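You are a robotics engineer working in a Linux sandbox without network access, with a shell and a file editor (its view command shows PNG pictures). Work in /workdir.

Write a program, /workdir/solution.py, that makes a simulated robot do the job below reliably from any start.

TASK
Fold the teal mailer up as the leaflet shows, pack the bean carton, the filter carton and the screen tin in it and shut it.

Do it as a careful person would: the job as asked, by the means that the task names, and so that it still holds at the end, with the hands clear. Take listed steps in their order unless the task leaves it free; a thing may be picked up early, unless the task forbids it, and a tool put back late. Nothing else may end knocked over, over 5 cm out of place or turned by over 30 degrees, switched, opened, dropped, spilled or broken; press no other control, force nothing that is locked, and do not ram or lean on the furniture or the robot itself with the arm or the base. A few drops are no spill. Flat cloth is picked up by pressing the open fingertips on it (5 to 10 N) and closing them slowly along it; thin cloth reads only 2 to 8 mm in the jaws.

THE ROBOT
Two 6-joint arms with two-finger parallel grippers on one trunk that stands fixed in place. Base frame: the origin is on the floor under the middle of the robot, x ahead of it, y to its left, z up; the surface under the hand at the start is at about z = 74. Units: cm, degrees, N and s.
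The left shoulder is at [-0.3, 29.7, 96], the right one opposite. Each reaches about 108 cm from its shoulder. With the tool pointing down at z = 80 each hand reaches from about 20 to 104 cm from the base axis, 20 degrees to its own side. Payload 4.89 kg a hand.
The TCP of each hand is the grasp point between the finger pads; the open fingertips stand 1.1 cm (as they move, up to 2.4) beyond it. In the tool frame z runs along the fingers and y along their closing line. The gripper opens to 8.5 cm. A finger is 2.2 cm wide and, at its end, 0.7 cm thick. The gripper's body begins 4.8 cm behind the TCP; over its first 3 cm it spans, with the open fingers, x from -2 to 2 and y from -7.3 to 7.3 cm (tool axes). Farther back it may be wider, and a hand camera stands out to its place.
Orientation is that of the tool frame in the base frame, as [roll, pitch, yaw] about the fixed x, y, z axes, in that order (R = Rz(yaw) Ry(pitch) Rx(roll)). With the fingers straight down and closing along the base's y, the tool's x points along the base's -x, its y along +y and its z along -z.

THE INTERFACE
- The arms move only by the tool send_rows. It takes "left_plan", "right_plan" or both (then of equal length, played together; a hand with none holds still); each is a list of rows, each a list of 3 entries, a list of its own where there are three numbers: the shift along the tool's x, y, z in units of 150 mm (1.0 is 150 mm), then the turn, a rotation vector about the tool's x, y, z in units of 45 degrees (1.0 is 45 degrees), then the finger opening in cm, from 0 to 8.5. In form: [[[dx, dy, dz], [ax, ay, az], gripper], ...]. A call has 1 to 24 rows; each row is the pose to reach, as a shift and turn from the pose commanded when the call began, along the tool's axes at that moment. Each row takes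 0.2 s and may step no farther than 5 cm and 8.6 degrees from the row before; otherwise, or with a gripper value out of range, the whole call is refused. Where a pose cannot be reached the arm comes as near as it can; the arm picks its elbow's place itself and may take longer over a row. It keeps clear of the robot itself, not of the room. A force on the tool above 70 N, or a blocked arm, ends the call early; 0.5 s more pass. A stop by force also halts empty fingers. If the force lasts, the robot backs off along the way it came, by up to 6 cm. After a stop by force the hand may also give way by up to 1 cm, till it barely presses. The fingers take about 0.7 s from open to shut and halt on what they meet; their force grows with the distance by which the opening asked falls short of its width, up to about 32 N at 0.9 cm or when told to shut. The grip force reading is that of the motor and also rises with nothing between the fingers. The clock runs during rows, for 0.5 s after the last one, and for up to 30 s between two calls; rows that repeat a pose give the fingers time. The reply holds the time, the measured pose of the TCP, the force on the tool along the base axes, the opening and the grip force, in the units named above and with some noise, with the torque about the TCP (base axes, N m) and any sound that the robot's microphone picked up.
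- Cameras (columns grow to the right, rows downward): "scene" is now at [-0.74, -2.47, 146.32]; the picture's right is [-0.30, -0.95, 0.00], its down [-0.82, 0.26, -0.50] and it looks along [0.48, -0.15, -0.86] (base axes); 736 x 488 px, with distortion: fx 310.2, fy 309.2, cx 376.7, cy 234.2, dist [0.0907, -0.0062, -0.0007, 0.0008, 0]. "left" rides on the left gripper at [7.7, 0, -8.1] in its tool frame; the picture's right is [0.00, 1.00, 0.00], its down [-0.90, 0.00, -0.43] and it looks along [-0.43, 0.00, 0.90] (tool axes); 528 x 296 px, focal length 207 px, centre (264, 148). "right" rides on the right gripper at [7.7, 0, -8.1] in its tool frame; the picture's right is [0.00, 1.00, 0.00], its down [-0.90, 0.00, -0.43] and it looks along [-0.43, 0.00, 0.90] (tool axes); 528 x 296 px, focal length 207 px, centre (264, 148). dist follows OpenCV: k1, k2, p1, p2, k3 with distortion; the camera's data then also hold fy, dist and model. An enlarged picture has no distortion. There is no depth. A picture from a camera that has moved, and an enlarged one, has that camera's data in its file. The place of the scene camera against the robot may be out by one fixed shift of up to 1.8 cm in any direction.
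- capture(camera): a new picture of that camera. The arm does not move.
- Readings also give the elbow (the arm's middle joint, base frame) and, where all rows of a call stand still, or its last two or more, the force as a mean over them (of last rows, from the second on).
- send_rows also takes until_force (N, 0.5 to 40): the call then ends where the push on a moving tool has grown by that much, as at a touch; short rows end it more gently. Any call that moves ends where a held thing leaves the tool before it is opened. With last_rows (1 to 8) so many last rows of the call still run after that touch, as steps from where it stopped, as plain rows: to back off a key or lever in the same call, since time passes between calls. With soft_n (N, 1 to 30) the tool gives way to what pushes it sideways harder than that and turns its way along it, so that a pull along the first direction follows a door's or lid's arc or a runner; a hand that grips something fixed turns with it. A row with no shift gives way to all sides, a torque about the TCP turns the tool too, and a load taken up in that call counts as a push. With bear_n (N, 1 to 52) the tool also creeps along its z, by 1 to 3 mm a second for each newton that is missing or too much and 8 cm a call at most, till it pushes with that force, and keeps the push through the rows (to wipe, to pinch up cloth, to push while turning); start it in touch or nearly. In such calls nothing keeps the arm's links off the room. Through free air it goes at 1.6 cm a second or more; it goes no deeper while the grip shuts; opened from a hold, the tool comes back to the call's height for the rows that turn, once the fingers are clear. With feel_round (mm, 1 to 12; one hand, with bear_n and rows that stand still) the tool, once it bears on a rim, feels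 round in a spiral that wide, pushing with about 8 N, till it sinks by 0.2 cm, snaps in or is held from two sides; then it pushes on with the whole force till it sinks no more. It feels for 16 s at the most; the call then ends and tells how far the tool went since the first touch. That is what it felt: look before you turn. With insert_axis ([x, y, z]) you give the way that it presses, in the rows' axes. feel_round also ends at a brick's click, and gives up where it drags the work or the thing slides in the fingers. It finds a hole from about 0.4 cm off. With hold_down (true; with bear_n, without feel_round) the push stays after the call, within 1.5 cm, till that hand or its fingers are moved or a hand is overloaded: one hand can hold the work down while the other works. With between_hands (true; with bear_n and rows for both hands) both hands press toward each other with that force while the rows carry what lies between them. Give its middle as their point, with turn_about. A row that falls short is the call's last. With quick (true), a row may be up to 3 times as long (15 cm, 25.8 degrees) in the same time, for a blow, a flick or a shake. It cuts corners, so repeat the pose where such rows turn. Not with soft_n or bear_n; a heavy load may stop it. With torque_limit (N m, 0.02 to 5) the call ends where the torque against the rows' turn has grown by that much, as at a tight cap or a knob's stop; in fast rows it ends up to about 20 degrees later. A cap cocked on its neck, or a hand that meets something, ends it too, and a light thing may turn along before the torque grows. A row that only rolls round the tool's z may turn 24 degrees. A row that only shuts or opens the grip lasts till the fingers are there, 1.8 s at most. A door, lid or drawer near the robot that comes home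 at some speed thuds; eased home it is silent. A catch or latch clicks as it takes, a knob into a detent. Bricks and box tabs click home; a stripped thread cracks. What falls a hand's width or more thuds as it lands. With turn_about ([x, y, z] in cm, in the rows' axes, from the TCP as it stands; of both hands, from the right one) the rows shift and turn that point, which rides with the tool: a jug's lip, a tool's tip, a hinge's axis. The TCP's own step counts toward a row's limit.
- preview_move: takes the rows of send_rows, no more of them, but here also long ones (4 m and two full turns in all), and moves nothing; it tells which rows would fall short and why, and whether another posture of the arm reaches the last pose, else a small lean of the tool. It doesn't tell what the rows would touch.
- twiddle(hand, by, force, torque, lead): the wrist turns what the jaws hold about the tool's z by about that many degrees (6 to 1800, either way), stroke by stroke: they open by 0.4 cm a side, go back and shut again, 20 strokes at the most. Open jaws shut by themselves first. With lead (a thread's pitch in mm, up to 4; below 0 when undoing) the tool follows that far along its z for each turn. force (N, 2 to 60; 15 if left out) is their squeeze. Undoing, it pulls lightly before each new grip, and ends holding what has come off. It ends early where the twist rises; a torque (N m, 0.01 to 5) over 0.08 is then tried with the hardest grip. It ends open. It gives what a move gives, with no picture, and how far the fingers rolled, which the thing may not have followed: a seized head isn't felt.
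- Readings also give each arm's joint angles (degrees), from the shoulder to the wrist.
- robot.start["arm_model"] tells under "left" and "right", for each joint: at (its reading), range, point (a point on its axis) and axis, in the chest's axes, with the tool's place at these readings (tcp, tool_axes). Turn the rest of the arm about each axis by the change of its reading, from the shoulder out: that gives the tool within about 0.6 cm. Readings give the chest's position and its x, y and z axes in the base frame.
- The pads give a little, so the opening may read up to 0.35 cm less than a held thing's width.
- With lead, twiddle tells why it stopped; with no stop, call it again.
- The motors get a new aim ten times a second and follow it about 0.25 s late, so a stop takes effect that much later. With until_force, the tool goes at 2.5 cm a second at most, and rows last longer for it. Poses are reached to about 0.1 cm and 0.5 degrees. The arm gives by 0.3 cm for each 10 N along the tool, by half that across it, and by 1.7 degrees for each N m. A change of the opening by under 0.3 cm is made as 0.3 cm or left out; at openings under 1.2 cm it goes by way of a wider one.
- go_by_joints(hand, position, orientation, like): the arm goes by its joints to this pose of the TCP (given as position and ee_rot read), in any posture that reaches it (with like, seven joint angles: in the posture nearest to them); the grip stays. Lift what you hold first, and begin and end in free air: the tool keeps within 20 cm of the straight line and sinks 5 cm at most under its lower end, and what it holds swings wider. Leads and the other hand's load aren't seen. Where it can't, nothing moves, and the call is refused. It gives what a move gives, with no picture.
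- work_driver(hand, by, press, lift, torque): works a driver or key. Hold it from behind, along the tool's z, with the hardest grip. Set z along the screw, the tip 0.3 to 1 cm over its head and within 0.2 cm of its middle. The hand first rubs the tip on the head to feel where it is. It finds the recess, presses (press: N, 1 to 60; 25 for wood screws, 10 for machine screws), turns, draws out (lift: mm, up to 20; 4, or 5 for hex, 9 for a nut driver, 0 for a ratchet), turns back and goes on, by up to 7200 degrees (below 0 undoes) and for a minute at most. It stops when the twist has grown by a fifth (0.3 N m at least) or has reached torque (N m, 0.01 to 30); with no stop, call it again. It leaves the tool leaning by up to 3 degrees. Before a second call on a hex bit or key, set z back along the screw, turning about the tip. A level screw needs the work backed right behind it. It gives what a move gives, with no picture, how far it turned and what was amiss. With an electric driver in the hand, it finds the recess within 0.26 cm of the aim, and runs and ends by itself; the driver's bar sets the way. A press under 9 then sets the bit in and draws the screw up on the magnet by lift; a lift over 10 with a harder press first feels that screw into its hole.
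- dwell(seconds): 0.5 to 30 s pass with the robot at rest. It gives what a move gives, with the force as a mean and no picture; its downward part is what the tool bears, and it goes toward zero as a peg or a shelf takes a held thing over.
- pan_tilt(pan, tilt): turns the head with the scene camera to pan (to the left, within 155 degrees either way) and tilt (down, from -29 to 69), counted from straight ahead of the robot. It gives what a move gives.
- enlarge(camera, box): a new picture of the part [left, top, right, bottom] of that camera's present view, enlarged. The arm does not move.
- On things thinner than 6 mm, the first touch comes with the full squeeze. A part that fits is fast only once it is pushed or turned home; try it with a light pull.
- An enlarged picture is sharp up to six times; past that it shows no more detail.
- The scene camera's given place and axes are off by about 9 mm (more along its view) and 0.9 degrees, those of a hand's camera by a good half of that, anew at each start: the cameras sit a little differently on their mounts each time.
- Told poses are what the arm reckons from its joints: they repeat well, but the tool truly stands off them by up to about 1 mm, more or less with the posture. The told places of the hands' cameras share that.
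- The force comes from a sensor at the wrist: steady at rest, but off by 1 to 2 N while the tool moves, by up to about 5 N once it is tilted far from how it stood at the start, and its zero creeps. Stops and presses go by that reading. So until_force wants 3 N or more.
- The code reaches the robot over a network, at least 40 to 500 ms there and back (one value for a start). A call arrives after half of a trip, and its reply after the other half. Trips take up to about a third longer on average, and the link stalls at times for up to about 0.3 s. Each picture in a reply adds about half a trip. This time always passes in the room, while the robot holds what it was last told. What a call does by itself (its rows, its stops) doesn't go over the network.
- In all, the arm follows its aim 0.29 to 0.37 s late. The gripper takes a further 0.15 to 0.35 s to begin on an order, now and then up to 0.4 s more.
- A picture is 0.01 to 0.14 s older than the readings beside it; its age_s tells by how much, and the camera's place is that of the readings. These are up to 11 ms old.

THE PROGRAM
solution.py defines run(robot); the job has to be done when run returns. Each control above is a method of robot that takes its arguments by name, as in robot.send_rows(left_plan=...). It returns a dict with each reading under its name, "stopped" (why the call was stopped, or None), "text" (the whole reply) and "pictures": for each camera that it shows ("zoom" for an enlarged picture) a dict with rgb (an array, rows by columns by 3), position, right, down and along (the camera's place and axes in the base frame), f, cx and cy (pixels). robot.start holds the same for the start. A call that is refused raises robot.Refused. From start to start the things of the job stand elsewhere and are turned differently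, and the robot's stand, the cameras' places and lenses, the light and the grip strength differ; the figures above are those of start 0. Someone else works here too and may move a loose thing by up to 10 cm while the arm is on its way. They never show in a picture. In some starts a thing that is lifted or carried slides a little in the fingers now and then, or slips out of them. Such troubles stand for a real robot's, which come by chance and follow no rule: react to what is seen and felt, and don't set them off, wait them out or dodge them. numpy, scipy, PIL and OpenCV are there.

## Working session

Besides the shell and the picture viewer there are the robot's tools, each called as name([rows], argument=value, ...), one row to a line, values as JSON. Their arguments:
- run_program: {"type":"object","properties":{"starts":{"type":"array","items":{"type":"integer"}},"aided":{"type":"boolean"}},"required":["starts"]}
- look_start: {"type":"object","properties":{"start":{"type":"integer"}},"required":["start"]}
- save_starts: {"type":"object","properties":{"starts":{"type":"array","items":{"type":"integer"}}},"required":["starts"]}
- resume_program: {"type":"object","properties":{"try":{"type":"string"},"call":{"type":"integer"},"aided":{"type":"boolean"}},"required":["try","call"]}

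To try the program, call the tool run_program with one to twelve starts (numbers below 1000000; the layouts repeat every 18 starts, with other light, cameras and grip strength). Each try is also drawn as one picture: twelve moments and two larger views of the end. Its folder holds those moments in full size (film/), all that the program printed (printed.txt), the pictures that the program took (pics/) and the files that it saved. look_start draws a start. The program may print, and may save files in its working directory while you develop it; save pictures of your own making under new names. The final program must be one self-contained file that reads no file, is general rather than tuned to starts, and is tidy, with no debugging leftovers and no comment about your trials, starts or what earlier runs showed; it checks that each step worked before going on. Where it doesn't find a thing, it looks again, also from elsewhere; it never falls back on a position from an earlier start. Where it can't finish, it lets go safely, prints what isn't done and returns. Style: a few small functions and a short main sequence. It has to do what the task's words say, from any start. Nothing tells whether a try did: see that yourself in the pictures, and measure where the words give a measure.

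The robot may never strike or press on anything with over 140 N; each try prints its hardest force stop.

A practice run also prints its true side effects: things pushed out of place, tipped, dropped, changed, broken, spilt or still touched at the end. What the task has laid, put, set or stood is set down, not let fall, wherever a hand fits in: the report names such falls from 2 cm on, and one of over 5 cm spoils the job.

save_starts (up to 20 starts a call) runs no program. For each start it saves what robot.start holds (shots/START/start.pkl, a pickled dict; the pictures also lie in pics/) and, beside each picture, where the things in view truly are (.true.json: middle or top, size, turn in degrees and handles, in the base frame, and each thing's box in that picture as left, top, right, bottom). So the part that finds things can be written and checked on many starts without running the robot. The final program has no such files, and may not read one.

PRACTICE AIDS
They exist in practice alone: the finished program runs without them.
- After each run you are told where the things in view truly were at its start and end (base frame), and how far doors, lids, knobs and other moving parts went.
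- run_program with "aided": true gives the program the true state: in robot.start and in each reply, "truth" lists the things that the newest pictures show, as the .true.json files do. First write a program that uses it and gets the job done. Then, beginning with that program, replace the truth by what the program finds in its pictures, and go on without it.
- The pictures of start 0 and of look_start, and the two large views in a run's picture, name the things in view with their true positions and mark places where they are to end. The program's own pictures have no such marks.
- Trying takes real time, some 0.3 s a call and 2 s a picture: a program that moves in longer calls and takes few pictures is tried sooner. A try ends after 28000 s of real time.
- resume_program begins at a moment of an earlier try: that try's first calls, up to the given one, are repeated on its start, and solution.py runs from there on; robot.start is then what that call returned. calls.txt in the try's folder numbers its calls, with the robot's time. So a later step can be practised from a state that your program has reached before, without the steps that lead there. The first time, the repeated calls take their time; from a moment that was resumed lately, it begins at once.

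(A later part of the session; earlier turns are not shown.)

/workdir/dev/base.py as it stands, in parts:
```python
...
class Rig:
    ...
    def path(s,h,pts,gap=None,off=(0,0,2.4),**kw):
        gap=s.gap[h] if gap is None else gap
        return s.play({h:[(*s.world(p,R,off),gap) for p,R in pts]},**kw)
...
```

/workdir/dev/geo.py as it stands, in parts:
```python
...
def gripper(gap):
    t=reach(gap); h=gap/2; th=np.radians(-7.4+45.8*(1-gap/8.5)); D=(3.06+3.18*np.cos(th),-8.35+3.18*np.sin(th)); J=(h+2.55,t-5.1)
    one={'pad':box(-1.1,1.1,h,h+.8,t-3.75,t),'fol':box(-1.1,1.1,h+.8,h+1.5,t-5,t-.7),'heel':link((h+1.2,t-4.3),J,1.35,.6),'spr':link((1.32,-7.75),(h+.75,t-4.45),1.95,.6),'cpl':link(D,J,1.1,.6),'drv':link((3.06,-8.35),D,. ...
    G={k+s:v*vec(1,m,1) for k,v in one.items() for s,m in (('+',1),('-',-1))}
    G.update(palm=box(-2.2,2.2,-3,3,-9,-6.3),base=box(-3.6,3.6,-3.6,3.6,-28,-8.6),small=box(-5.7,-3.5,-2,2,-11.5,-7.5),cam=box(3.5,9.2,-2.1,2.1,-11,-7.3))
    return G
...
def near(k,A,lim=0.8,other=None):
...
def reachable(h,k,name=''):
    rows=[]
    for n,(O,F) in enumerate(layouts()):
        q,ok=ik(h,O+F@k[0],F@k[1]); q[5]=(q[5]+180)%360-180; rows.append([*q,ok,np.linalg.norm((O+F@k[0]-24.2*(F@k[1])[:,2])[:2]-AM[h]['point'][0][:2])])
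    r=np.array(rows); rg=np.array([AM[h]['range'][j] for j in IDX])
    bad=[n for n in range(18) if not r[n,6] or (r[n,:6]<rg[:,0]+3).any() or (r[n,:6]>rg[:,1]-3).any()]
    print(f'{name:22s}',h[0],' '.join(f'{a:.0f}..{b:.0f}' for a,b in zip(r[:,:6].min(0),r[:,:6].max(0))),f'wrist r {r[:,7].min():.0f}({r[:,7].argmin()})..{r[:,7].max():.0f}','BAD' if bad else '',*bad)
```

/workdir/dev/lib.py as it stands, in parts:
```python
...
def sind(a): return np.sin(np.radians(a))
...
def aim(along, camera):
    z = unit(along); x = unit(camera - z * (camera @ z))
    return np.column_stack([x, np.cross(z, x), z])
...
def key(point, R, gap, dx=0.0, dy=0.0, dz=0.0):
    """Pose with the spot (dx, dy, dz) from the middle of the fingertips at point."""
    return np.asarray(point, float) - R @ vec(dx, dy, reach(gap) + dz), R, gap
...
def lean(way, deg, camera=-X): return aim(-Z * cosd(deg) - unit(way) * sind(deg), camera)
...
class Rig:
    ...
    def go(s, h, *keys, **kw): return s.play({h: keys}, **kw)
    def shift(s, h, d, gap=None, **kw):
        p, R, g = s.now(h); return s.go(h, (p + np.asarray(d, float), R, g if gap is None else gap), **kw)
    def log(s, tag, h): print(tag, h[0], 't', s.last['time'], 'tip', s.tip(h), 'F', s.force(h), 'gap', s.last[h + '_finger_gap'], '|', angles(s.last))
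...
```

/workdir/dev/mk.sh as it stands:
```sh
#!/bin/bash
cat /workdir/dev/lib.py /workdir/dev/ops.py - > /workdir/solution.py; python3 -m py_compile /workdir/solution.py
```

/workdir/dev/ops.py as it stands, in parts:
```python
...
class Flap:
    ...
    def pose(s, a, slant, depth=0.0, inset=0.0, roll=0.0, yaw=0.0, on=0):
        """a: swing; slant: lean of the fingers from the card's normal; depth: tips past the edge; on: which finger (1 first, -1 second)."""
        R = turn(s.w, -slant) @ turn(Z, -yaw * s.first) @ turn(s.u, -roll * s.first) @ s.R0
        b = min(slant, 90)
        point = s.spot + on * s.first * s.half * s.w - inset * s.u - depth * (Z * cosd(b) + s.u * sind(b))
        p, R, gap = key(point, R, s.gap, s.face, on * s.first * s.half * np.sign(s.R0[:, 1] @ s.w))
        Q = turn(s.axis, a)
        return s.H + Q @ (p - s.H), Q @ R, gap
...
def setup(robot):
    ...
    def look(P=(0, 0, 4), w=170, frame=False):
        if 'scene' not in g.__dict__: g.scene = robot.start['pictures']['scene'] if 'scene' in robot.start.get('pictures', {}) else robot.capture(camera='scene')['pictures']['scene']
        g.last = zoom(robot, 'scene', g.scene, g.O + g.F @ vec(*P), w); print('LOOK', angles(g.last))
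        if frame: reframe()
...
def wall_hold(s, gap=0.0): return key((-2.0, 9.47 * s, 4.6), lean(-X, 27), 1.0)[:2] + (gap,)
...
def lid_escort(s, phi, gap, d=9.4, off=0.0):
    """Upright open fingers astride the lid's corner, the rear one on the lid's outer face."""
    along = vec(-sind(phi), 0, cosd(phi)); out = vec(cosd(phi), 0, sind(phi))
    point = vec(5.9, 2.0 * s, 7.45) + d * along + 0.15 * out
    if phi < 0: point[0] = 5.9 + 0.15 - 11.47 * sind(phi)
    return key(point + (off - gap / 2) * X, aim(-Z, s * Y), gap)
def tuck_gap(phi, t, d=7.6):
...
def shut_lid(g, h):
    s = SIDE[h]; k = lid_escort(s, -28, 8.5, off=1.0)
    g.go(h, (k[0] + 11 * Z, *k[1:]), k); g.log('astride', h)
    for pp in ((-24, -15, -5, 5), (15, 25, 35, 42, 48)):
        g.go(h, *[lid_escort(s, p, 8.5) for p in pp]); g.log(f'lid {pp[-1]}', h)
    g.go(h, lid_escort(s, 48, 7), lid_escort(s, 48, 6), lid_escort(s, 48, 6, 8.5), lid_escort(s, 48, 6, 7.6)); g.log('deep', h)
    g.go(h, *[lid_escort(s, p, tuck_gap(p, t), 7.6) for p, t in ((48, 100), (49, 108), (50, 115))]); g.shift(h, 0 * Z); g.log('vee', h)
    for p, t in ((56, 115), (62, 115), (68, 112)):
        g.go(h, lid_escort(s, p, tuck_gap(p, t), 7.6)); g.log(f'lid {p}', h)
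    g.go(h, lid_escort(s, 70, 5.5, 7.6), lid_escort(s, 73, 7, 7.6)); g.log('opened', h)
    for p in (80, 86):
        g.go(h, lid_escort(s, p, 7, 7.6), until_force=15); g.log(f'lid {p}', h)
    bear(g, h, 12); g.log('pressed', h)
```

resume_program(try="031_start14", call=223, aided=true)

```text
start 14: the program ran to its end; ended at 458 s after 28 calls; force stops 0; side effects: none; picture: runs/032_start14/film.png
truly, at the start (base frame, cm): teal mailer middle [45.3, 11.8, 74.1], turned -85.0 degrees; bean carton middle [70.0, -27.3, 74.9], turned 141.0 degrees; teal mailer inside top [45.7, 11.9, 74.3], turned -85.0 degrees; filter carton middle [58.4, -16.4, 74.8], turned 18.0 degrees; screen tin middle [48.2, -20.7, 74.8], turned 115.0 degrees; brew glass middle [65.1, -38.5, 79.0], turned -90.0 degrees; teal mailer left lid wing middle [63.1, 24.9, 74.1], turned to 0.0 degrees (shut 90.0, open 0.0); coffee flask middle [55.1, -38.6, 77.9], turned -90.0 degrees; water tank middle [65.1, -47.7, 79.6], turned -90.0 degrees; teal mailer left back ear middle [53.5, 24.8, 74.1], turned to 0.0 degrees (shut 90.0, open 0.0); teal mailer lid middle [64.1, 13.6, 74.1], turned to -0.0 degrees (shut 90.0, open 0.0); glass rack middle [65.1, -43.1, 75.7], turned -90.0 degrees; teal mailer tuck flap middle [73.1, 14.4, 74.1], turned to -0.0 degrees (shut 90.0, open 0.0); teal mailer back wall middle [54.8, 12.7, 74.1], turned to -0.0 degrees (shut 90.0, open 0.0); drip sieve middle [55.1, -48.1, 74.7], turned -90.0 degrees; flask funnel middle [45.1, -38.6, 74.8], turned -90.0 degrees
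truly, at the end (base frame, cm): teal mailer middle [45.5, 11.8, 74.1], turned -85.0 degrees; bean carton middle [70.0, -27.3, 74.9], turned 141.0 degrees; teal mailer inside top [45.9, 11.8, 74.3], turned -85.0 degrees; filter carton middle [58.4, -16.4, 74.8], turned 18.0 degrees; screen tin middle [50.6, -12.3, 74.8], turned 115.0 degrees; teal mailer right wall top middle [46.3, 2.3, 81.5], turned to 81.6 degrees (shut 90.0, open 0.0); teal mailer right lid wing middle [45.8, 3.5, 82.2], turned to 98.0 degrees (shut 90.0, open 0.0); teal mailer right outer wall middle [46.4, 2.0, 77.8], turned to 89.7 degrees (shut 90.0, open 0.0); teal mailer left lid wing middle [44.3, 20.1, 82.2], turned to 96.3 degrees (shut 90.0, open 0.0); teal mailer left wall top middle [44.7, 21.3, 81.5], turned to 81.0 degrees (shut 90.0, open 0.0); teal mailer right inner wall middle [46.3, 2.7, 78.0], turned to 97.7 degrees (shut 90.0, open 0.0); teal mailer right front ear middle [43.0, 2.0, 77.7], turned to 89.5 degrees (shut 90.0, open 0.0); teal mailer tuck flap middle [39.7, 11.3, 90.2], turned to -22.8 degrees (shut 90.0, open 0.0); teal mailer left front ear middle [41.4, 21.0, 77.7], turned to 89.5 degrees (shut 90.0, open 0.0); teal mailer left outer wall middle [44.7, 21.6, 77.8], turned to 89.7 degrees (shut 90.0, open 0.0); teal mailer left inner wall middle [44.7, 20.9, 78.0], turned to 98.4 degrees (shut 90.0, open 0.0)
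truly, parts that move: teal mailer left lid wing turns from 90 (shut) to 0 (open) degrees: 0 at the start, 0 to 96.5 on the way, 96.3 at the end; teal mailer left back ear turns from 90 (shut) to 0 (open) degrees: 0 at the start, 0 to 0 on the way, 0 at the end; teal mailer lid turns from 90 (shut) to 0 (open) degrees: -0 at the start, -33.5 to 91.5 on the way, 57.4 at the end; teal mailer tuck flap turns from 90 (shut) to 0 (open) degrees: -0 at the start, -76.4 to 80.7 on the way, -22.8 at the end; teal mailer back wall turns from 90 (shut) to 0 (open) degrees: -0 at the start, -0 to 91 on the way, 90.6 at the end; teal mailer right front ear turns from 90 (shut) to 0 (open) degrees: 89.6 at the start, 89.5 to 90 on the way, 89.5 at the end; teal mailer right wall top turns from 90 (shut) to 0 (open) degrees: 81.2 at the start, 81.2 to 81.6 on the way, 81.6 at the end; teal mailer right inner wall turns from 90 (shut) to 0 (open) degrees: 99.1 at the start, 97.7 to 99.1 on the way, 97.7 at the end
llw=96 lwt=80 l=1 rfe=90 riw=98 rlw=98 row=90 rwt=81 tf=48 @[45.1, 11.6, 74.1] -84.0 0
lid 48 l t 423.2 tip [-5.35  1.99 14.18] F [-4.22 -0.96  7.9 ] gap 8.51 | bw=87 fw=90 llw=96 lwt=81 l=50 rfe=90 riw=98 rlw=98 row=90 rwt=82 tf=-4 @[45.2, 11.6, 74.1] -84.0 0
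deep l t 424.8 tip [-2.71  1.99 12.79] F [-2.37  1.36  4.  ] gap 6.05 | fw=90 liw=99 llw=96 lwt=81 l=64 rfe=90 riw=98 rlw=98 row=90 rwt=82 tf=-61 @[45.2, 11.6, 74.1] -84.0 0
vee l t 427.0 tip [-1.9   1.97 12.6 ] F [-1.88  1.2   3.8 ] gap 4.08 | fw=90 liw=99 llw=96 lwt=81 l=62 rfe=90 riw=98 rlw=98 row=90 rwt=82 tf=-67 @[45.2, 11.7, 74.1] -84.0 0
lid 56 l t 427.9 tip [-2.34  2.   11.99] F [-1.62 -1.04  3.7 ] gap 4.08 | fw=90 liw=99 llw=96 lwt=81 l=65 rfe=90 riw=98 rlw=98 row=90 rwt=82 tf=-69 @[45.2, 11.7, 74.1] -84.0 0
lid 62 l t 428.9 tip [-2.72  2.   11.29] F [-1.97 -0.6   3.7 ] gap 4.08 | fw=90 liw=99 llw=96 lwt=81 l=69 rfe=90 riw=98 rlw=98 row=90 rwt=82 tf=-72 @[45.2, 11.7, 74.1] -84.0 0
lid 68 l t 429.8 tip [-3.15  2.01 10.61] F [-1.58 -0.64  3.9 ] gap 4.08 | fw=90 liw=99 llw=96 lwt=81 l=73 rfe=90 riw=98 rlw=98 row=90 rwt=82 tf=-75 @[45.2, 11.7, 74.1] -84.0 0
opened l t 430.9 tip [-4.86  2.02  9.93] F [-1.54  0.66  2.8 ] gap 7.01 | fw=90 liw=99 llw=96 lwt=81 l=79 rfe=90 riw=98 rlw=98 row=90 rwt=82 tf=-69 @[45.2, 11.7, 74.1] -84.0 0
lid 80 l t 432.1 tip [-5.12  2.    9.02] F [-1.7   0.08  3.3 ] gap 7.01 | fw=90 liw=99 llw=96 lwt=81 l=84 rfe=90 riw=98 rlw=98 row=90 rwt=82 tf=-73 @[45.2, 11.7, 74.1] -84.0 0
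lid 86 l t 433.1 tip [-5.22  2.02  8.22] F [-1.83 -0.21  3.1 ] gap 7.01 | fw=90 liw=99 llw=96 lwt=81 l=88 rfe=90 riw=98 rlw=98 row=90 rwt=82 tf=-76 @[45.2, 11.7, 74.1] -84.0 0
pressed l t 436.4 tip [-5.14  1.99  7.19] F [-2.81  1.    9.6 ] gap 7.12 | fw=88 liw=98 llw=96 lwt=81 l=92 rfe=90 riw=98 rlw=98 row=90 rwt=82 tf=-72 @[45.4, 11.7, 74.1] -85.0 0
shut l t 442.0 tip [-5.14  1.99  7.15] F [-2.19  0.23  6.8 ] gap 7.07 | fw=88 liw=98 llw=96 lwt=81 l=92 rfe=90 riw=98 rlw=98 row=90 rwt=82 tf=-72 @[45.4, 11.7, 74.1] -85.0 0
pin r t 442.0 tip [  0.11 -10.65   6.96] F [ 0.55 -1.47  3.  ] gap 8.08 | fw=88 liw=98 llw=96 lwt=81 l=92 rfe=90 riw=98 rlw=98 row=90 rwt=82 tf=-72 @[45.4, 11.7, 74.1] -85.0 0
off l t 443.3 tip [-5.15  2.01 14.82] F [-0.23 -0.28 -0.4 ] gap 7.01 | bw=91 fw=89 llw=96 lwt=81 l=57 rfe=90 riw=98 rlw=98 row=90 rwt=82 tf=-23 @[45.5, 11.8, 74.1] -85.0 0
   resync right 446.6 0.58
LOOK lfe=90 liw=98 llw=96 low=90 lwt=81 rfe=90 riw=98 rlw=98 row=90 rwt=82 tf=-23 @[45.5, 11.8, 74.1] -85.0 0
```

```bash
cd /workdir; head -4 runs/032_start14/printed.txt | cut -c1-230 | sed 's/lbe=90 //; s/lfe=90 //; s/low=90 //'
```

```text
   resync right 411.0 0.42
pin r t 415.0 tip [  0.08 -10.52   6.96] F [-1.81 -0.92 19.9 ] gap 8.35 | bw=90 fw=90 llw=96 lwt=80 l=-30 rfe=90 riw=98 rlw=98 row=90 rwt=81 @[45.1, 11.6, 74.1] -84.0 0
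astride l t 420.0 tip [ 8.18  1.98 15.73] F [-0.3  -0.97  1.1 ] gap 8.51 | bw=90 fw=90 llw=96 lwt=80 l=-34 rfe=90 riw=98 rlw=98 row=90 rwt=81 tf=81 @[45.1, 11.6, 74.1] -84.0 0
lid 5 l t 421.5 tip [ 1.23  1.96 17.36] F [ 2.62  0.03 10.7 ] gap 8.56 | bw=91 fw=90 llw=96 lwt=80 l=1 rfe=90 riw=98 rlw=98 row=90 rwt=81 tf=48 @[45.1, 11.6, 74.1] -84.0 0
```

```bash
cd /workdir; sed -n '223,231p' runs/032_start14/calls.txt; sed -i 's/palm=box(-2.2,2.2,-3,3,-9,-6.3)/palm=box(-2,2,-3,3,-9,-4.8)/' dev/geo.py; python3 - <<'EOF'
s=open('dev/ops.py').read()
s=s.replace('''    if phi < 0: point[0] = 5.9 + 0.15 - 11.47 * sind(phi)
    return key(point + (off - gap / 2) * X, aim(-Z, s * Y), gap)''','''    R = lean(X, max(0, -phi), s * Y)
    return key(point + (off - gap / 2) * np.cross(R[:, 2], Y), R, gap)''')
open('dev/ops.py','w').write(s)
s=s.replace("g.go(h, (k[0] + 11 * Z, *k[1:]), k); g.log('astride', h)","g.go(h, (k[0] - 8 * k[1][:, 2], *k[1:]), k); g.log('astride', h)")
open('dev/ops.py','w').write(s)
EOF
cat > /tmp/t4.py <<'EOF'
import sys; sys.path.insert(0,'/workdir/dev')
from geo import *
exec(open('/workdir/dev/ops.py').read())
B=dict(fw=90,bw=90,lfe=90,rfe=90,lbe=90,rbe=90,low=90,row=90,lwt=80,rwt=80,liw=100,riw=100,llw=96,rlw=96)
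reachable('left',lid_escort(1,-28,8.5,off=1))
for phi in (-28,-15,0,15,25,35,48):
    k=lid_escort(1,phi,8.5); print(phi,k[0],near(k,dict(B,l=phi,tf=70),lim=1.5))
for k in (lid_escort(1, 48, 6), lid_escort(1, 48, 6, 8.5), lid_escort(1, 48, 6, 7.6)):
    print([ (t,near(k,dict(B,l=48,tf=t),lim=0.5)) for t in (70,80,90)])
print(near(wall_hold(1,1),dict(B,l=-29),lim=1))
EOF
python3 /tmp/t4.py
dev/mk.sh <<'EOF'
def run(robot):
    g = setup(robot); g.pose['right'] = (g.pose['right'][0] - 0.5 * Z, g.pose['right'][1]); g.gap['right'] = 8.0
    g.shift('left', (-2, 5, 16)); shut_lid(g, 'left'); g.last = g.r.dwell(seconds=5); g.log('shut', 'left'); g.log('pin', 'right')
    g.shift('left', 8 * Z); g.log('off', 'left'); g.shift('left', (0, 18, 5)); g.shift('right', (0, -10, 10)); g.last = g.r.dwell(seconds=10); g.look((0, 0, 5), 130)
EOF
```

```text
223 410.1 s send_rows
224 411.0 s send_rows
225 412.2 s send_rows
226 413.2 s send_rows
227 414.1 s send_rows
228 415.0 s send_rows
229 416.8 s send_rows
230 420.0 s send_rows
231 421.5 s send_rows
                       l -3..30 7..38 68..114 80..94 73..97 -104..-54 wrist r 50(2)..74 
-28 [ 7.22  2.   18.66] l/pad+:-0.0 l/fol+:0.8 tf/pad+:0.0 tf/fol+:0.8
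-15 [ 4.66  2.   18.67] l/pad+:-0.0 l/fol+:0.8 tf/pad+:0.0 tf/fol+:0.8
0 [ 1.8   2.   17.97] l/pad+:-0.0 l/fol+:0.8 tf/pad+:0.0 tf/fol+:0.8
15 [-0.64  2.   17.69] l/pad+:-0.0 l/fol+:1.0 tf/pad+:0.5 tf/pad-:1.3 tf/fol+:1.3
25 [-2.19  2.   17.15] l/pad+:-0.0 l/fol+:1.0 tf/pad+:0.9 tf/pad-:0.9
35 [-3.62  2.   16.35] l/pad+:-0.0 l/fol+:1.1 tf/pad-:0.8 tf/pad+:1.2
48 [-5.24  2.   14.97] l/pad+:-0.0 l/fol+:1.1 tf/pad+:1.5
[(70, 'l/pad+:-0.0'), (80, 'l/pad+:-0.0'), (90, 'l/pad+:-0.0')]
[(70, 'l/pad+:-0.0 tf/pad-:-0.1'), (80, 'l/pad+:-0.0'), (90, 'l/pad+:-0.0')]
[(70, 'l/pad+:0.0 tf/pad-:-0.1 tf/fol-:0.1'), (80, 'l/pad+:0.0 tf/pad-:-0.1'), (90, 'l/pad+:0.0 tf/pad-:0.4')]
fw/spr-:0.2 fw/spr+:0.5 fw/heel-:0.7 lfe/pad+:0.3 lfe/pad-:0.4 lfe/spr+:0.5 low/pad+:0.0 low/spr+:0.2 low/pad-:0.7 lwt/pad+:0.0 lwt/pad-:0.0 lwt/spr+:0.2 liw/pad-:0.0 liw/spr-:0.2 liw/pad+:0.7
```

resume_program(try="032_start14", call=228, aided=true)

```text
start 14: the program ran to its end; ended at 464 s after 26 calls; force stops 0; side effects: none; picture: runs/033_start14/film.png
truly, at the start (base frame, cm): teal mailer middle [45.3, 11.8, 74.1], turned -85.0 degrees; bean carton middle [70.0, -27.3, 74.9], turned 141.0 degrees; teal mailer inside top [45.7, 11.9, 74.3], turned -85.0 degrees; filter carton middle [58.4, -16.4, 74.8], turned 18.0 degrees; screen tin middle [48.2, -20.7, 74.8], turned 115.0 degrees; brew glass middle [65.1, -38.5, 79.0], turned -90.0 degrees; teal mailer left lid wing middle [63.1, 24.9, 74.1], turned to 0.0 degrees (shut 90.0, open 0.0); coffee flask middle [55.1, -38.6, 77.9], turned -90.0 degrees; water tank middle [65.1, -47.7, 79.6], turned -90.0 degrees; teal mailer left back ear middle [53.5, 24.8, 74.1], turned to 0.0 degrees (shut 90.0, open 0.0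); teal mailer lid middle [64.1, 13.6, 74.1], turned to -0.0 degrees (shut 90.0, open 0.0); glass rack middle [65.1, -43.1, 75.7], turned -90.0 degrees; teal mailer tuck flap middle [73.1, 14.4, 74.1], turned to -0.0 degrees (shut 90.0, open 0.0); teal mailer back wall middle [54.8, 12.7, 74.1], turned to -0.0 degrees (shut 90.0, open 0.0); drip sieve middle [55.1, -48.1, 74.7], turned -90.0 degrees; flask funnel middle [45.1, -38.6, 74.8], turned -90.0 degrees
truly, at the end (base frame, cm): teal mailer middle [42.9, 11.7, 74.1], turned -77.0 degrees; bean carton middle [70.0, -27.3, 74.9], turned 141.0 degrees; filter carton middle [58.4, -16.4, 74.8], turned 18.0 degrees; screen tin middle [50.6, -12.3, 74.8], turned 115.0 degrees; teal mailer right wall top middle [45.0, 2.4, 81.5], turned to 81.6 degrees (shut 90.0, open 0.0); teal mailer right lid wing middle [44.2, 3.5, 81.0], turned to 98.0 degrees (shut 90.0, open 0.0); teal mailer left wall top middle [40.8, 21.0, 81.5], turned to 80.6 degrees (shut 90.0, open 0.0); teal mailer right outer wall middle [45.0, 2.1, 77.8], turned to 89.7 degrees (shut 90.0, open 0.0); teal mailer right inner wall middle [44.9, 2.8, 78.0], turned to 97.8 degrees (shut 90.0, open 0.0); teal mailer right front ear middle [41.8, 1.7, 77.7], turned to 89.5 degrees (shut 90.0, open 0.0); teal mailer left lid wing middle [40.5, 19.8, 81.0], turned to 96.2 degrees (shut 90.0, open 0.0); teal mailer left outer wall middle [40.8, 21.3, 77.8], turned to 89.7 degrees (shut 90.0, open 0.0); teal mailer left inner wall middle [40.9, 20.6, 78.0], turned to 98.7 degrees (shut 90.0, open 0.0); teal mailer left front ear middle [37.6, 20.3, 77.7], turned to 89.5 degrees (shut 90.0, open 0.0); teal mailer lid middle [43.3, 11.8, 83.5], turned to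 67.6 degrees (shut 90.0, open 0.0); teal mailer tuck flap middle [37.8, 10.6, 82.3], turned to 105.2 degrees (shut 90.0, open 0.0)
truly, parts that move: teal mailer left lid wing turns from 90 (shut) to 0 (open) degrees: 0 at the start, 0 to 96.5 on the way, 96.2 at the end; teal mailer left back ear turns from 90 (shut) to 0 (open) degrees: 0 at the start, 0 to 89.5 on the way, 89.5 at the end; teal mailer lid turns from 90 (shut) to 0 (open) degrees: -0 at the start, -29.9 to 67.7 on the way, 67.6 at the end; teal mailer tuck flap turns from 90 (shut) to 0 (open) degrees: -0 at the start, -0 to 108.5 on the way, 105.2 at the end; teal mailer back wall turns from 90 (shut) to 0 (open) degrees: -0 at the start, -0 to 91.1 on the way, 91 at the end; teal mailer right wall top turns from 90 (shut) to 0 (open) degrees: 81.4 at the start, 81.4 to 81.6 on the way, 81.6 at the end; teal mailer right outer wall turns from 90 (shut) to 0 (open) degrees: 89.7 at the start, 89.7 to 90.3 on the way, 89.7 at the end; teal mailer right inner wall turns from 90 (shut) to 0 (open) degrees: 98 at the start, 97.8 to 98 on the way, 97.8 at the end
9 13.88] F [ 1.11 -0.92  2.1 ] gap 8.51 | bw=91 fw=90 lfe=90 llw=96 lwt=80 l=45 riw=98 rlw=98 row=90 rwt=82 tf=70 @[45.1, 11.6, 74.1] -84.0 0
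deep l t 425.2 tip [-2.64  1.96 12.7 ] F [-0.39 -0.86  1.9 ] gap 6.08 | fw=90 lfe=90 liw=99 llw=96 lwt=80 l=45 riw=98 rlw=98 row=90 rwt=82 tf=85 @[45.1, 11.6, 74.1] -84.0 0
vee l t 427.5 tip [-1.86  1.98 12.55] F [0.64 0.34 2.6 ] gap 4.19 | bw=91 fw=90 liw=99 llw=96 lwt=80 l=46 riw=98 rlw=98 row=90 rwt=82 tf=108 @[45.1, 11.6, 74.1] -84.0 0
   stopped: 428.9 stopped in row 1 (left hand): the held thing left the tool; the commanded pose is now the measured one
lid 56 l t 429.8 tip [-2.37  1.99 11.95] F [-2.74  0.69  5.8 ] gap 4.0 | fw=90 lfe=90 liw=99 llw=96 lwt=80 l=53 riw=98 rlw=98 row=90 rwt=82 tf=107 @[45.1, 11.6, 74.1] -84.0 0
lid 62 l t 430.8 tip [-2.52  1.98 11.64] F [ 1.48  0.65 13.  ] gap 4.03 | fw=89 lfe=90 liw=99 llw=96 lwt=80 l=56 riw=98 rlw=98 row=90 rwt=82 tf=105 @[45.1, 11.6, 74.1] -84.0 0
lid 68 l t 431.7 tip [-2.67  1.99 11.44] F [ 4.19  1.57 25.5 ] gap 4.24 | fw=85 lfe=90 liw=99 llw=96 lwt=80 l=57 riw=98 rlw=98 row=90 rwt=82 tf=100 @[45.1, 11.6, 74.1] -84.0 0
opened l t 433.0 tip [-4.59  2.11 10.18] F [ 5.28  4.27 11.6 ] gap 7.52 | fw=85 lfe=90 liw=99 llw=96 lwt=81 l=56 riw=98 rlw=98 row=90 rwt=82 tf=100 @[43.0, 11.8, 74.2] -74.0 0
lid 80 l t 434.8 tip [-4.69  2.03  9.81] F [ 7.02  4.59 24.4 ] gap 7.92 | fw=88 lfe=90 liw=99 llw=96 lwt=81 l=56 riw=98 rlw=98 row=90 rwt=82 tf=103 @[43.0, 11.8, 74.3] -74.0 2
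lid 86 l t 436.5 tip [-4.72  1.98  9.41] F [ 8.09  6.19 33.2 ] gap 8.13 | bw=91 fw=91 liw=99 llw=96 lwt=81 l=55 riw=98 rlw=98 row=90 rwt=82 tf=106 @[43.0, 11.8, 74.5] -74.0 3
pressed l t 442.6 tip [-4.73  1.95  8.24] F [-0.89 -0.81  3.8 ] gap 7.28 | fw=90 lfe=90 liw=99 llw=96 lwt=81 l=67 riw=98 rlw=98 row=90 rwt=82 tf=105 @[42.9, 11.7, 74.1] -77.0 0
shut l t 448.4 tip [-4.69  1.98  8.23] F [-0.81 -1.02  3.2 ] gap 7.28 | fw=90 lfe=90 liw=99 llw=96 lwt=81 l=68 riw=98 rlw=98 row=90 rwt=82 tf=105 @[42.9, 11.7, 74.1] -77.0 0
pin r t 448.4 tip [ -0.03 -10.73   6.94] F [ 0.35  0.47 -1.4 ] gap 8.03 | fw=90 lfe=90 liw=99 llw=96 lwt=81 l=68 riw=98 rlw=98 row=90 rwt=82 tf=105 @[42.9, 11.7, 74.1] -77.0 0
off l t 450.1 tip [-4.76  1.94 16.19] F [ 0.06 -0.41  0.1 ] gap 7.07 | bw=91 fw=90 liw=99 llw=96 lwt=81 l=68 riw=98 rlw=98 row=90 rwt=82 tf=105 @[42.9, 11.7, 74.1] -77.0 0
   resync right 453.4 0.59
LOOK lbe=90 lfe=90 liw=99 llw=96 low=90 lwt=81 l=68 rfe=90 riw=98 rlw=98 row=90 rwt=82 @[42.9, 11.7, 74.1] -77.0 0
```

```bash
cd /workdir; head -3 runs/033_start14/printed.txt | cut -c1-230 | sed 's/lbe=90 //; s/lfe=90 //; s/low=90 //'
```

```text
astride l t 419.9 tip [ 7.53  1.94 17.2 ] F [-0.02 -0.2  -0.2 ] gap 8.51 | bw=90 fw=90 llw=96 lwt=80 l=-30 riw=98 rlw=98 row=90 rwt=81 tf=70 @[45.1, 11.6, 74.1] -84.0 0
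lid 5 l t 421.9 tip [ 0.99  1.98 16.87] F [ 1.78 -0.29 -0.3 ] gap 8.51 | bw=91 fw=90 liw=99 llw=96 lwt=80 l=3 riw=98 rlw=98 row=90 rwt=81 tf=70 @[45.1, 11.6, 74.1] -84.0 0
lid 48 l t 423.6 tip [-5.21  1.99 13.88] F [ 1.11 -0.92  2.1 ] gap 8.51 | bw=91 fw=90 llw=96 lwt=80 l=45 riw=98 rlw=98 row=90 rwt=82 tf=70 @[45.1, 11.6, 74.1] -84.0 0
```

```bash
cd /workdir; sed -n '228,238p' runs/033_start14/calls.txt; python3 - <<'EOF'
s=open('dev/ops.py').read()
s=s.replace("for p, t in ((48, 100), (49, 108), (50, 115))]","for p, t in ((48, 100), (49, 113), (50, 126))]").replace("((56, 115), (62, 115), (68, 112))","((56, 126), (62, 126), (68, 122))")
open('dev/ops.py','w').write(s)
EOF
dev/mk.sh <<'EOF'
def run(robot):
    g = setup(robot); g.pose['right'] = (g.pose['right'][0] - 0.5 * Z, g.pose['right'][1]); g.gap['right'] = 8.0
    g.shift('left', (-2, 5, 16)); shut_lid(g, 'left'); g.last = g.r.dwell(seconds=5); g.log('shut', 'left'); g.log('pin', 'right')
    g.shift('left', 8 * Z); g.log('off', 'left'); g.shift('left', (0, 18, 5)); g.shift('right', (0, -10, 10)); g.last = g.r.dwell(seconds=20); g.look((0, 0, 5), 130)
EOF
```

```text
228 415.0 s send_rows
229 416.8 s send_rows
230 419.9 s send_rows
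231 421.9 s send_rows
232 423.6 s send_rows
233 425.2 s send_rows
234 426.5 s send_rows
235 427.5 s send_rows
236 428.9 s send_rows
237 429.8 s send_rows
238 430.8 s send_rows
```

resume_program(try="032_start14", call=228, aided=true)

```text
start 14: the program ran to its end; ended at 470 s after 24 calls; force stops 0; side effects: none; picture: runs/034_start14/film.png
truly, at the start (base frame, cm): teal mailer middle [45.3, 11.8, 74.1], turned -85.0 degrees; bean carton middle [70.0, -27.3, 74.9], turned 141.0 degrees; teal mailer inside top [45.7, 11.9, 74.3], turned -85.0 degrees; filter carton middle [58.4, -16.4, 74.8], turned 18.0 degrees; screen tin middle [48.2, -20.7, 74.8], turned 115.0 degrees; brew glass middle [65.1, -38.5, 79.0], turned -90.0 degrees; teal mailer left lid wing middle [63.1, 24.9, 74.1], turned to 0.0 degrees (shut 90.0, open 0.0); coffee flask middle [55.1, -38.6, 77.9], turned -90.0 degrees; water tank middle [65.1, -47.7, 79.6], turned -90.0 degrees; teal mailer left back ear middle [53.5, 24.8, 74.1], turned to 0.0 degrees (shut 90.0, open 0.0); teal mailer lid middle [64.1, 13.6, 74.1], turned to -0.0 degrees (shut 90.0, open 0.0); glass rack middle [65.1, -43.1, 75.7], turned -90.0 degrees; teal mailer tuck flap middle [73.1, 14.4, 74.1], turned to -0.0 degrees (shut 90.0, open 0.0); teal mailer back wall middle [54.8, 12.7, 74.1], turned to -0.0 degrees (shut 90.0, open 0.0); drip sieve middle [55.1, -48.1, 74.7], turned -90.0 degrees; flask funnel middle [45.1, -38.6, 74.8], turned -90.0 degrees
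truly, at the end (base frame, cm): teal mailer middle [45.1, 11.7, 74.1], turned -84.0 degrees; bean carton middle [70.0, -27.3, 74.9], turned 141.0 degrees; filter carton middle [58.4, -16.4, 74.8], turned 18.0 degrees; screen tin middle [50.6, -12.3, 74.8], turned 115.0 degrees; teal mailer right wall top middle [46.1, 2.2, 81.5], turned to 81.5 degrees (shut 90.0, open 0.0); teal mailer left wall top middle [44.1, 21.1, 81.5], turned to 80.5 degrees (shut 90.0, open 0.0); teal mailer right outer wall middle [46.2, 1.9, 77.8], turned to 89.7 degrees (shut 90.0, open 0.0); teal mailer right inner wall middle [46.1, 2.6, 78.0], turned to 97.8 degrees (shut 90.0, open 0.0); teal mailer right lid wing middle [46.2, 3.4, 78.5], turned to 97.9 degrees (shut 90.0, open 0.0); teal mailer right front ear middle [42.9, 1.9, 77.7], turned to 89.5 degrees (shut 90.0, open 0.0); teal mailer left front ear middle [40.8, 20.8, 77.7], turned to 89.5 degrees (shut 90.0, open 0.0); teal mailer left outer wall middle [44.0, 21.5, 77.8], turned to 89.7 degrees (shut 90.0, open 0.0); teal mailer left lid wing middle [44.3, 20.0, 78.5], turned to 96.3 degrees (shut 90.0, open 0.0); teal mailer left inner wall middle [44.1, 20.7, 78.0], turned to 98.9 degrees (shut 90.0, open 0.0); teal mailer lid middle [45.1, 11.7, 81.2], turned to 91.2 degrees (shut 90.0, open 0.0); teal mailer tuck flap middle [39.5, 11.1, 77.7], turned to 88.4 degrees (shut 90.0, open 0.0)
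truly, parts that move: teal mailer left lid wing turns from 90 (shut) to 0 (open) degrees: 0 at the start, 0 to 96.5 on the way, 96.3 at the end; teal mailer left back ear turns from 90 (shut) to 0 (open) degrees: 0 at the start, 0 to 89.5 on the way, 89.5 at the end; teal mailer lid turns from 90 (shut) to 0 (open) degrees: -0 at the start, -29.9 to 91.3 on the way, 91.2 at the end; teal mailer tuck flap turns from 90 (shut) to 0 (open) degrees: -0 at the start, -0 to 114.4 on the way, 88.4 at the end; teal mailer back wall turns from 90 (shut) to 0 (open) degrees: -0 at the start, -0 to 91.1 on the way, 91 at the end; teal mailer right wall top turns from 90 (shut) to 0 (open) degrees: 81.4 at the start, 81.4 to 81.5 on the way, 81.5 at the end; teal mailer right outer wall turns from 90 (shut) to 0 (open) degrees: 90 at the start, 89.7 to 90.3 on the way, 89.7 at the end; teal mailer right inner wall turns from 90 (shut) to 0 (open) degrees: 97.9 at the start, 97.8 to 97.9 on the way, 97.8 at the end
| bw=91 fw=90 liw=99 llw=96 lwt=80 l=4 riw=98 rlw=98 row=90 rwt=81 tf=70 @[45.1, 11.6, 74.1] -84.0 0
lid 48 l t 423.6 tip [-5.25  1.98 13.88] F [1.48 0.65 1.9 ] gap 8.51 | bw=91 fw=90 lfe=90 llw=96 lwt=80 l=45 riw=98 rlw=98 row=90 rwt=82 tf=70 @[45.1, 11.6, 74.1] -84.0 0
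deep l t 425.2 tip [-2.69  2.   12.72] F [-0.45 -0.46  2.3 ] gap 6.08 | fw=90 lfe=90 liw=99 llw=96 lwt=80 l=45 riw=98 rlw=98 row=90 rwt=82 tf=84 @[45.1, 11.6, 74.1] -84.0 0
vee l t 428.2 tip [-1.64  1.97 12.61] F [-1.17  0.32  5.  ] gap 3.87 | bw=91 fw=90 liw=99 llw=96 lwt=80 l=46 riw=98 rlw=98 row=90 rwt=82 tf=114 @[45.1, 11.6, 74.1] -84.0 0
lid 56 l t 429.1 tip [-2.04  2.   12.08] F [-1.63 -0.23  6.8 ] gap 3.81 | fw=90 lfe=90 liw=99 llw=96 lwt=80 l=51 riw=98 rlw=98 row=90 rwt=82 tf=114 @[45.1, 11.6, 74.1] -84.0 0
lid 62 l t 430.0 tip [-2.51  1.98 11.38] F [-2.67  0.38  6.5 ] gap 3.71 | fw=90 lfe=90 liw=99 llw=96 lwt=80 l=58 riw=98 rlw=98 row=90 rwt=82 tf=114 @[45.1, 11.6, 74.1] -84.0 0
lid 68 l t 431.0 tip [-2.94  1.98 10.65] F [0. 0. 5.] gap 3.71 | fw=90 lfe=90 liw=99 llw=96 lwt=80 l=64 riw=98 rlw=98 row=90 rwt=82 tf=113 @[45.1, 11.6, 74.1] -84.0 0
opened l t 432.1 tip [-4.77  2.01  9.88] F [ 2.81 -0.09  3.  ] gap 7.15 | fw=90 lfe=90 liw=99 llw=96 lwt=80 l=70 riw=98 rlw=98 row=90 rwt=82 tf=104 @[45.1, 11.6, 74.1] -84.0 0
lid 80 l t 433.2 tip [-5.04  2.02  9.02] F [ 1.26 -0.43  2.3 ] gap 7.12 | fw=90 lfe=90 liw=99 llw=96 lwt=80 l=77 riw=98 rlw=98 row=90 rwt=82 tf=100 @[45.1, 11.6, 74.1] -84.0 0
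lid 86 l t 434.3 tip [-5.18  2.01  8.17] F [-0.47  0.35  3.1 ] gap 7.07 | fw=90 lfe=90 liw=99 llw=96 lwt=80 l=84 riw=98 rlw=98 row=90 rwt=82 tf=95 @[45.1, 11.6, 74.1] -84.0 0
pressed l t 438.7 tip [-4.93  2.01  6.99] F [ 2.68  0.62 10.2 ] gap 7.28 | fw=89 lfe=90 liw=99 llw=96 lwt=80 l=91 riw=98 rlw=98 row=90 rwt=82 tf=88 @[45.1, 11.6, 74.1] -84.0 0
shut l t 444.4 tip [-4.93  2.01  6.98] F [ 2.91  0.9  10.7 ] gap 7.28 | fw=89 lfe=90 liw=99 llw=96 lwt=80 l=91 riw=98 rlw=98 row=90 rwt=82 tf=88 @[45.1, 11.6, 74.1] -84.0 0
pin r t 444.4 tip [  0.06 -10.64   6.91] F [ 0.35 -1.44  3.2 ] gap 8.08 | fw=89 lfe=90 liw=99 llw=96 lwt=80 l=91 riw=98 rlw=98 row=90 rwt=82 tf=88 @[45.1, 11.6, 74.1] -84.0 0
off l t 445.5 tip [-5.15  2.03 14.59] F [-0.02 -0.2  -0.3 ] gap 7.07 | bw=91 fw=89 lfe=90 llw=96 lwt=80 l=91 riw=98 rlw=98 row=90 rwt=82 tf=88 @[45.1, 11.7, 74.1] -84.0 0
   resync right 448.8 0.36
LOOK lbe=90 lfe=90 liw=99 llw=96 low=90 lwt=80 l=91 rfe=90 riw=98 rlw=98 row=90 rwt=82 @[45.1, 11.7, 74.1] -84.0 0
```

```bash
cd /workdir; cp dev/ops.py dev/ops_v1.py; cp dev/lib.py dev/lib_v1.py; ls runs/034_start14/pics
```

```text
308_scene.json
308_scene.png
309_zoom.json
309_zoom.png
```

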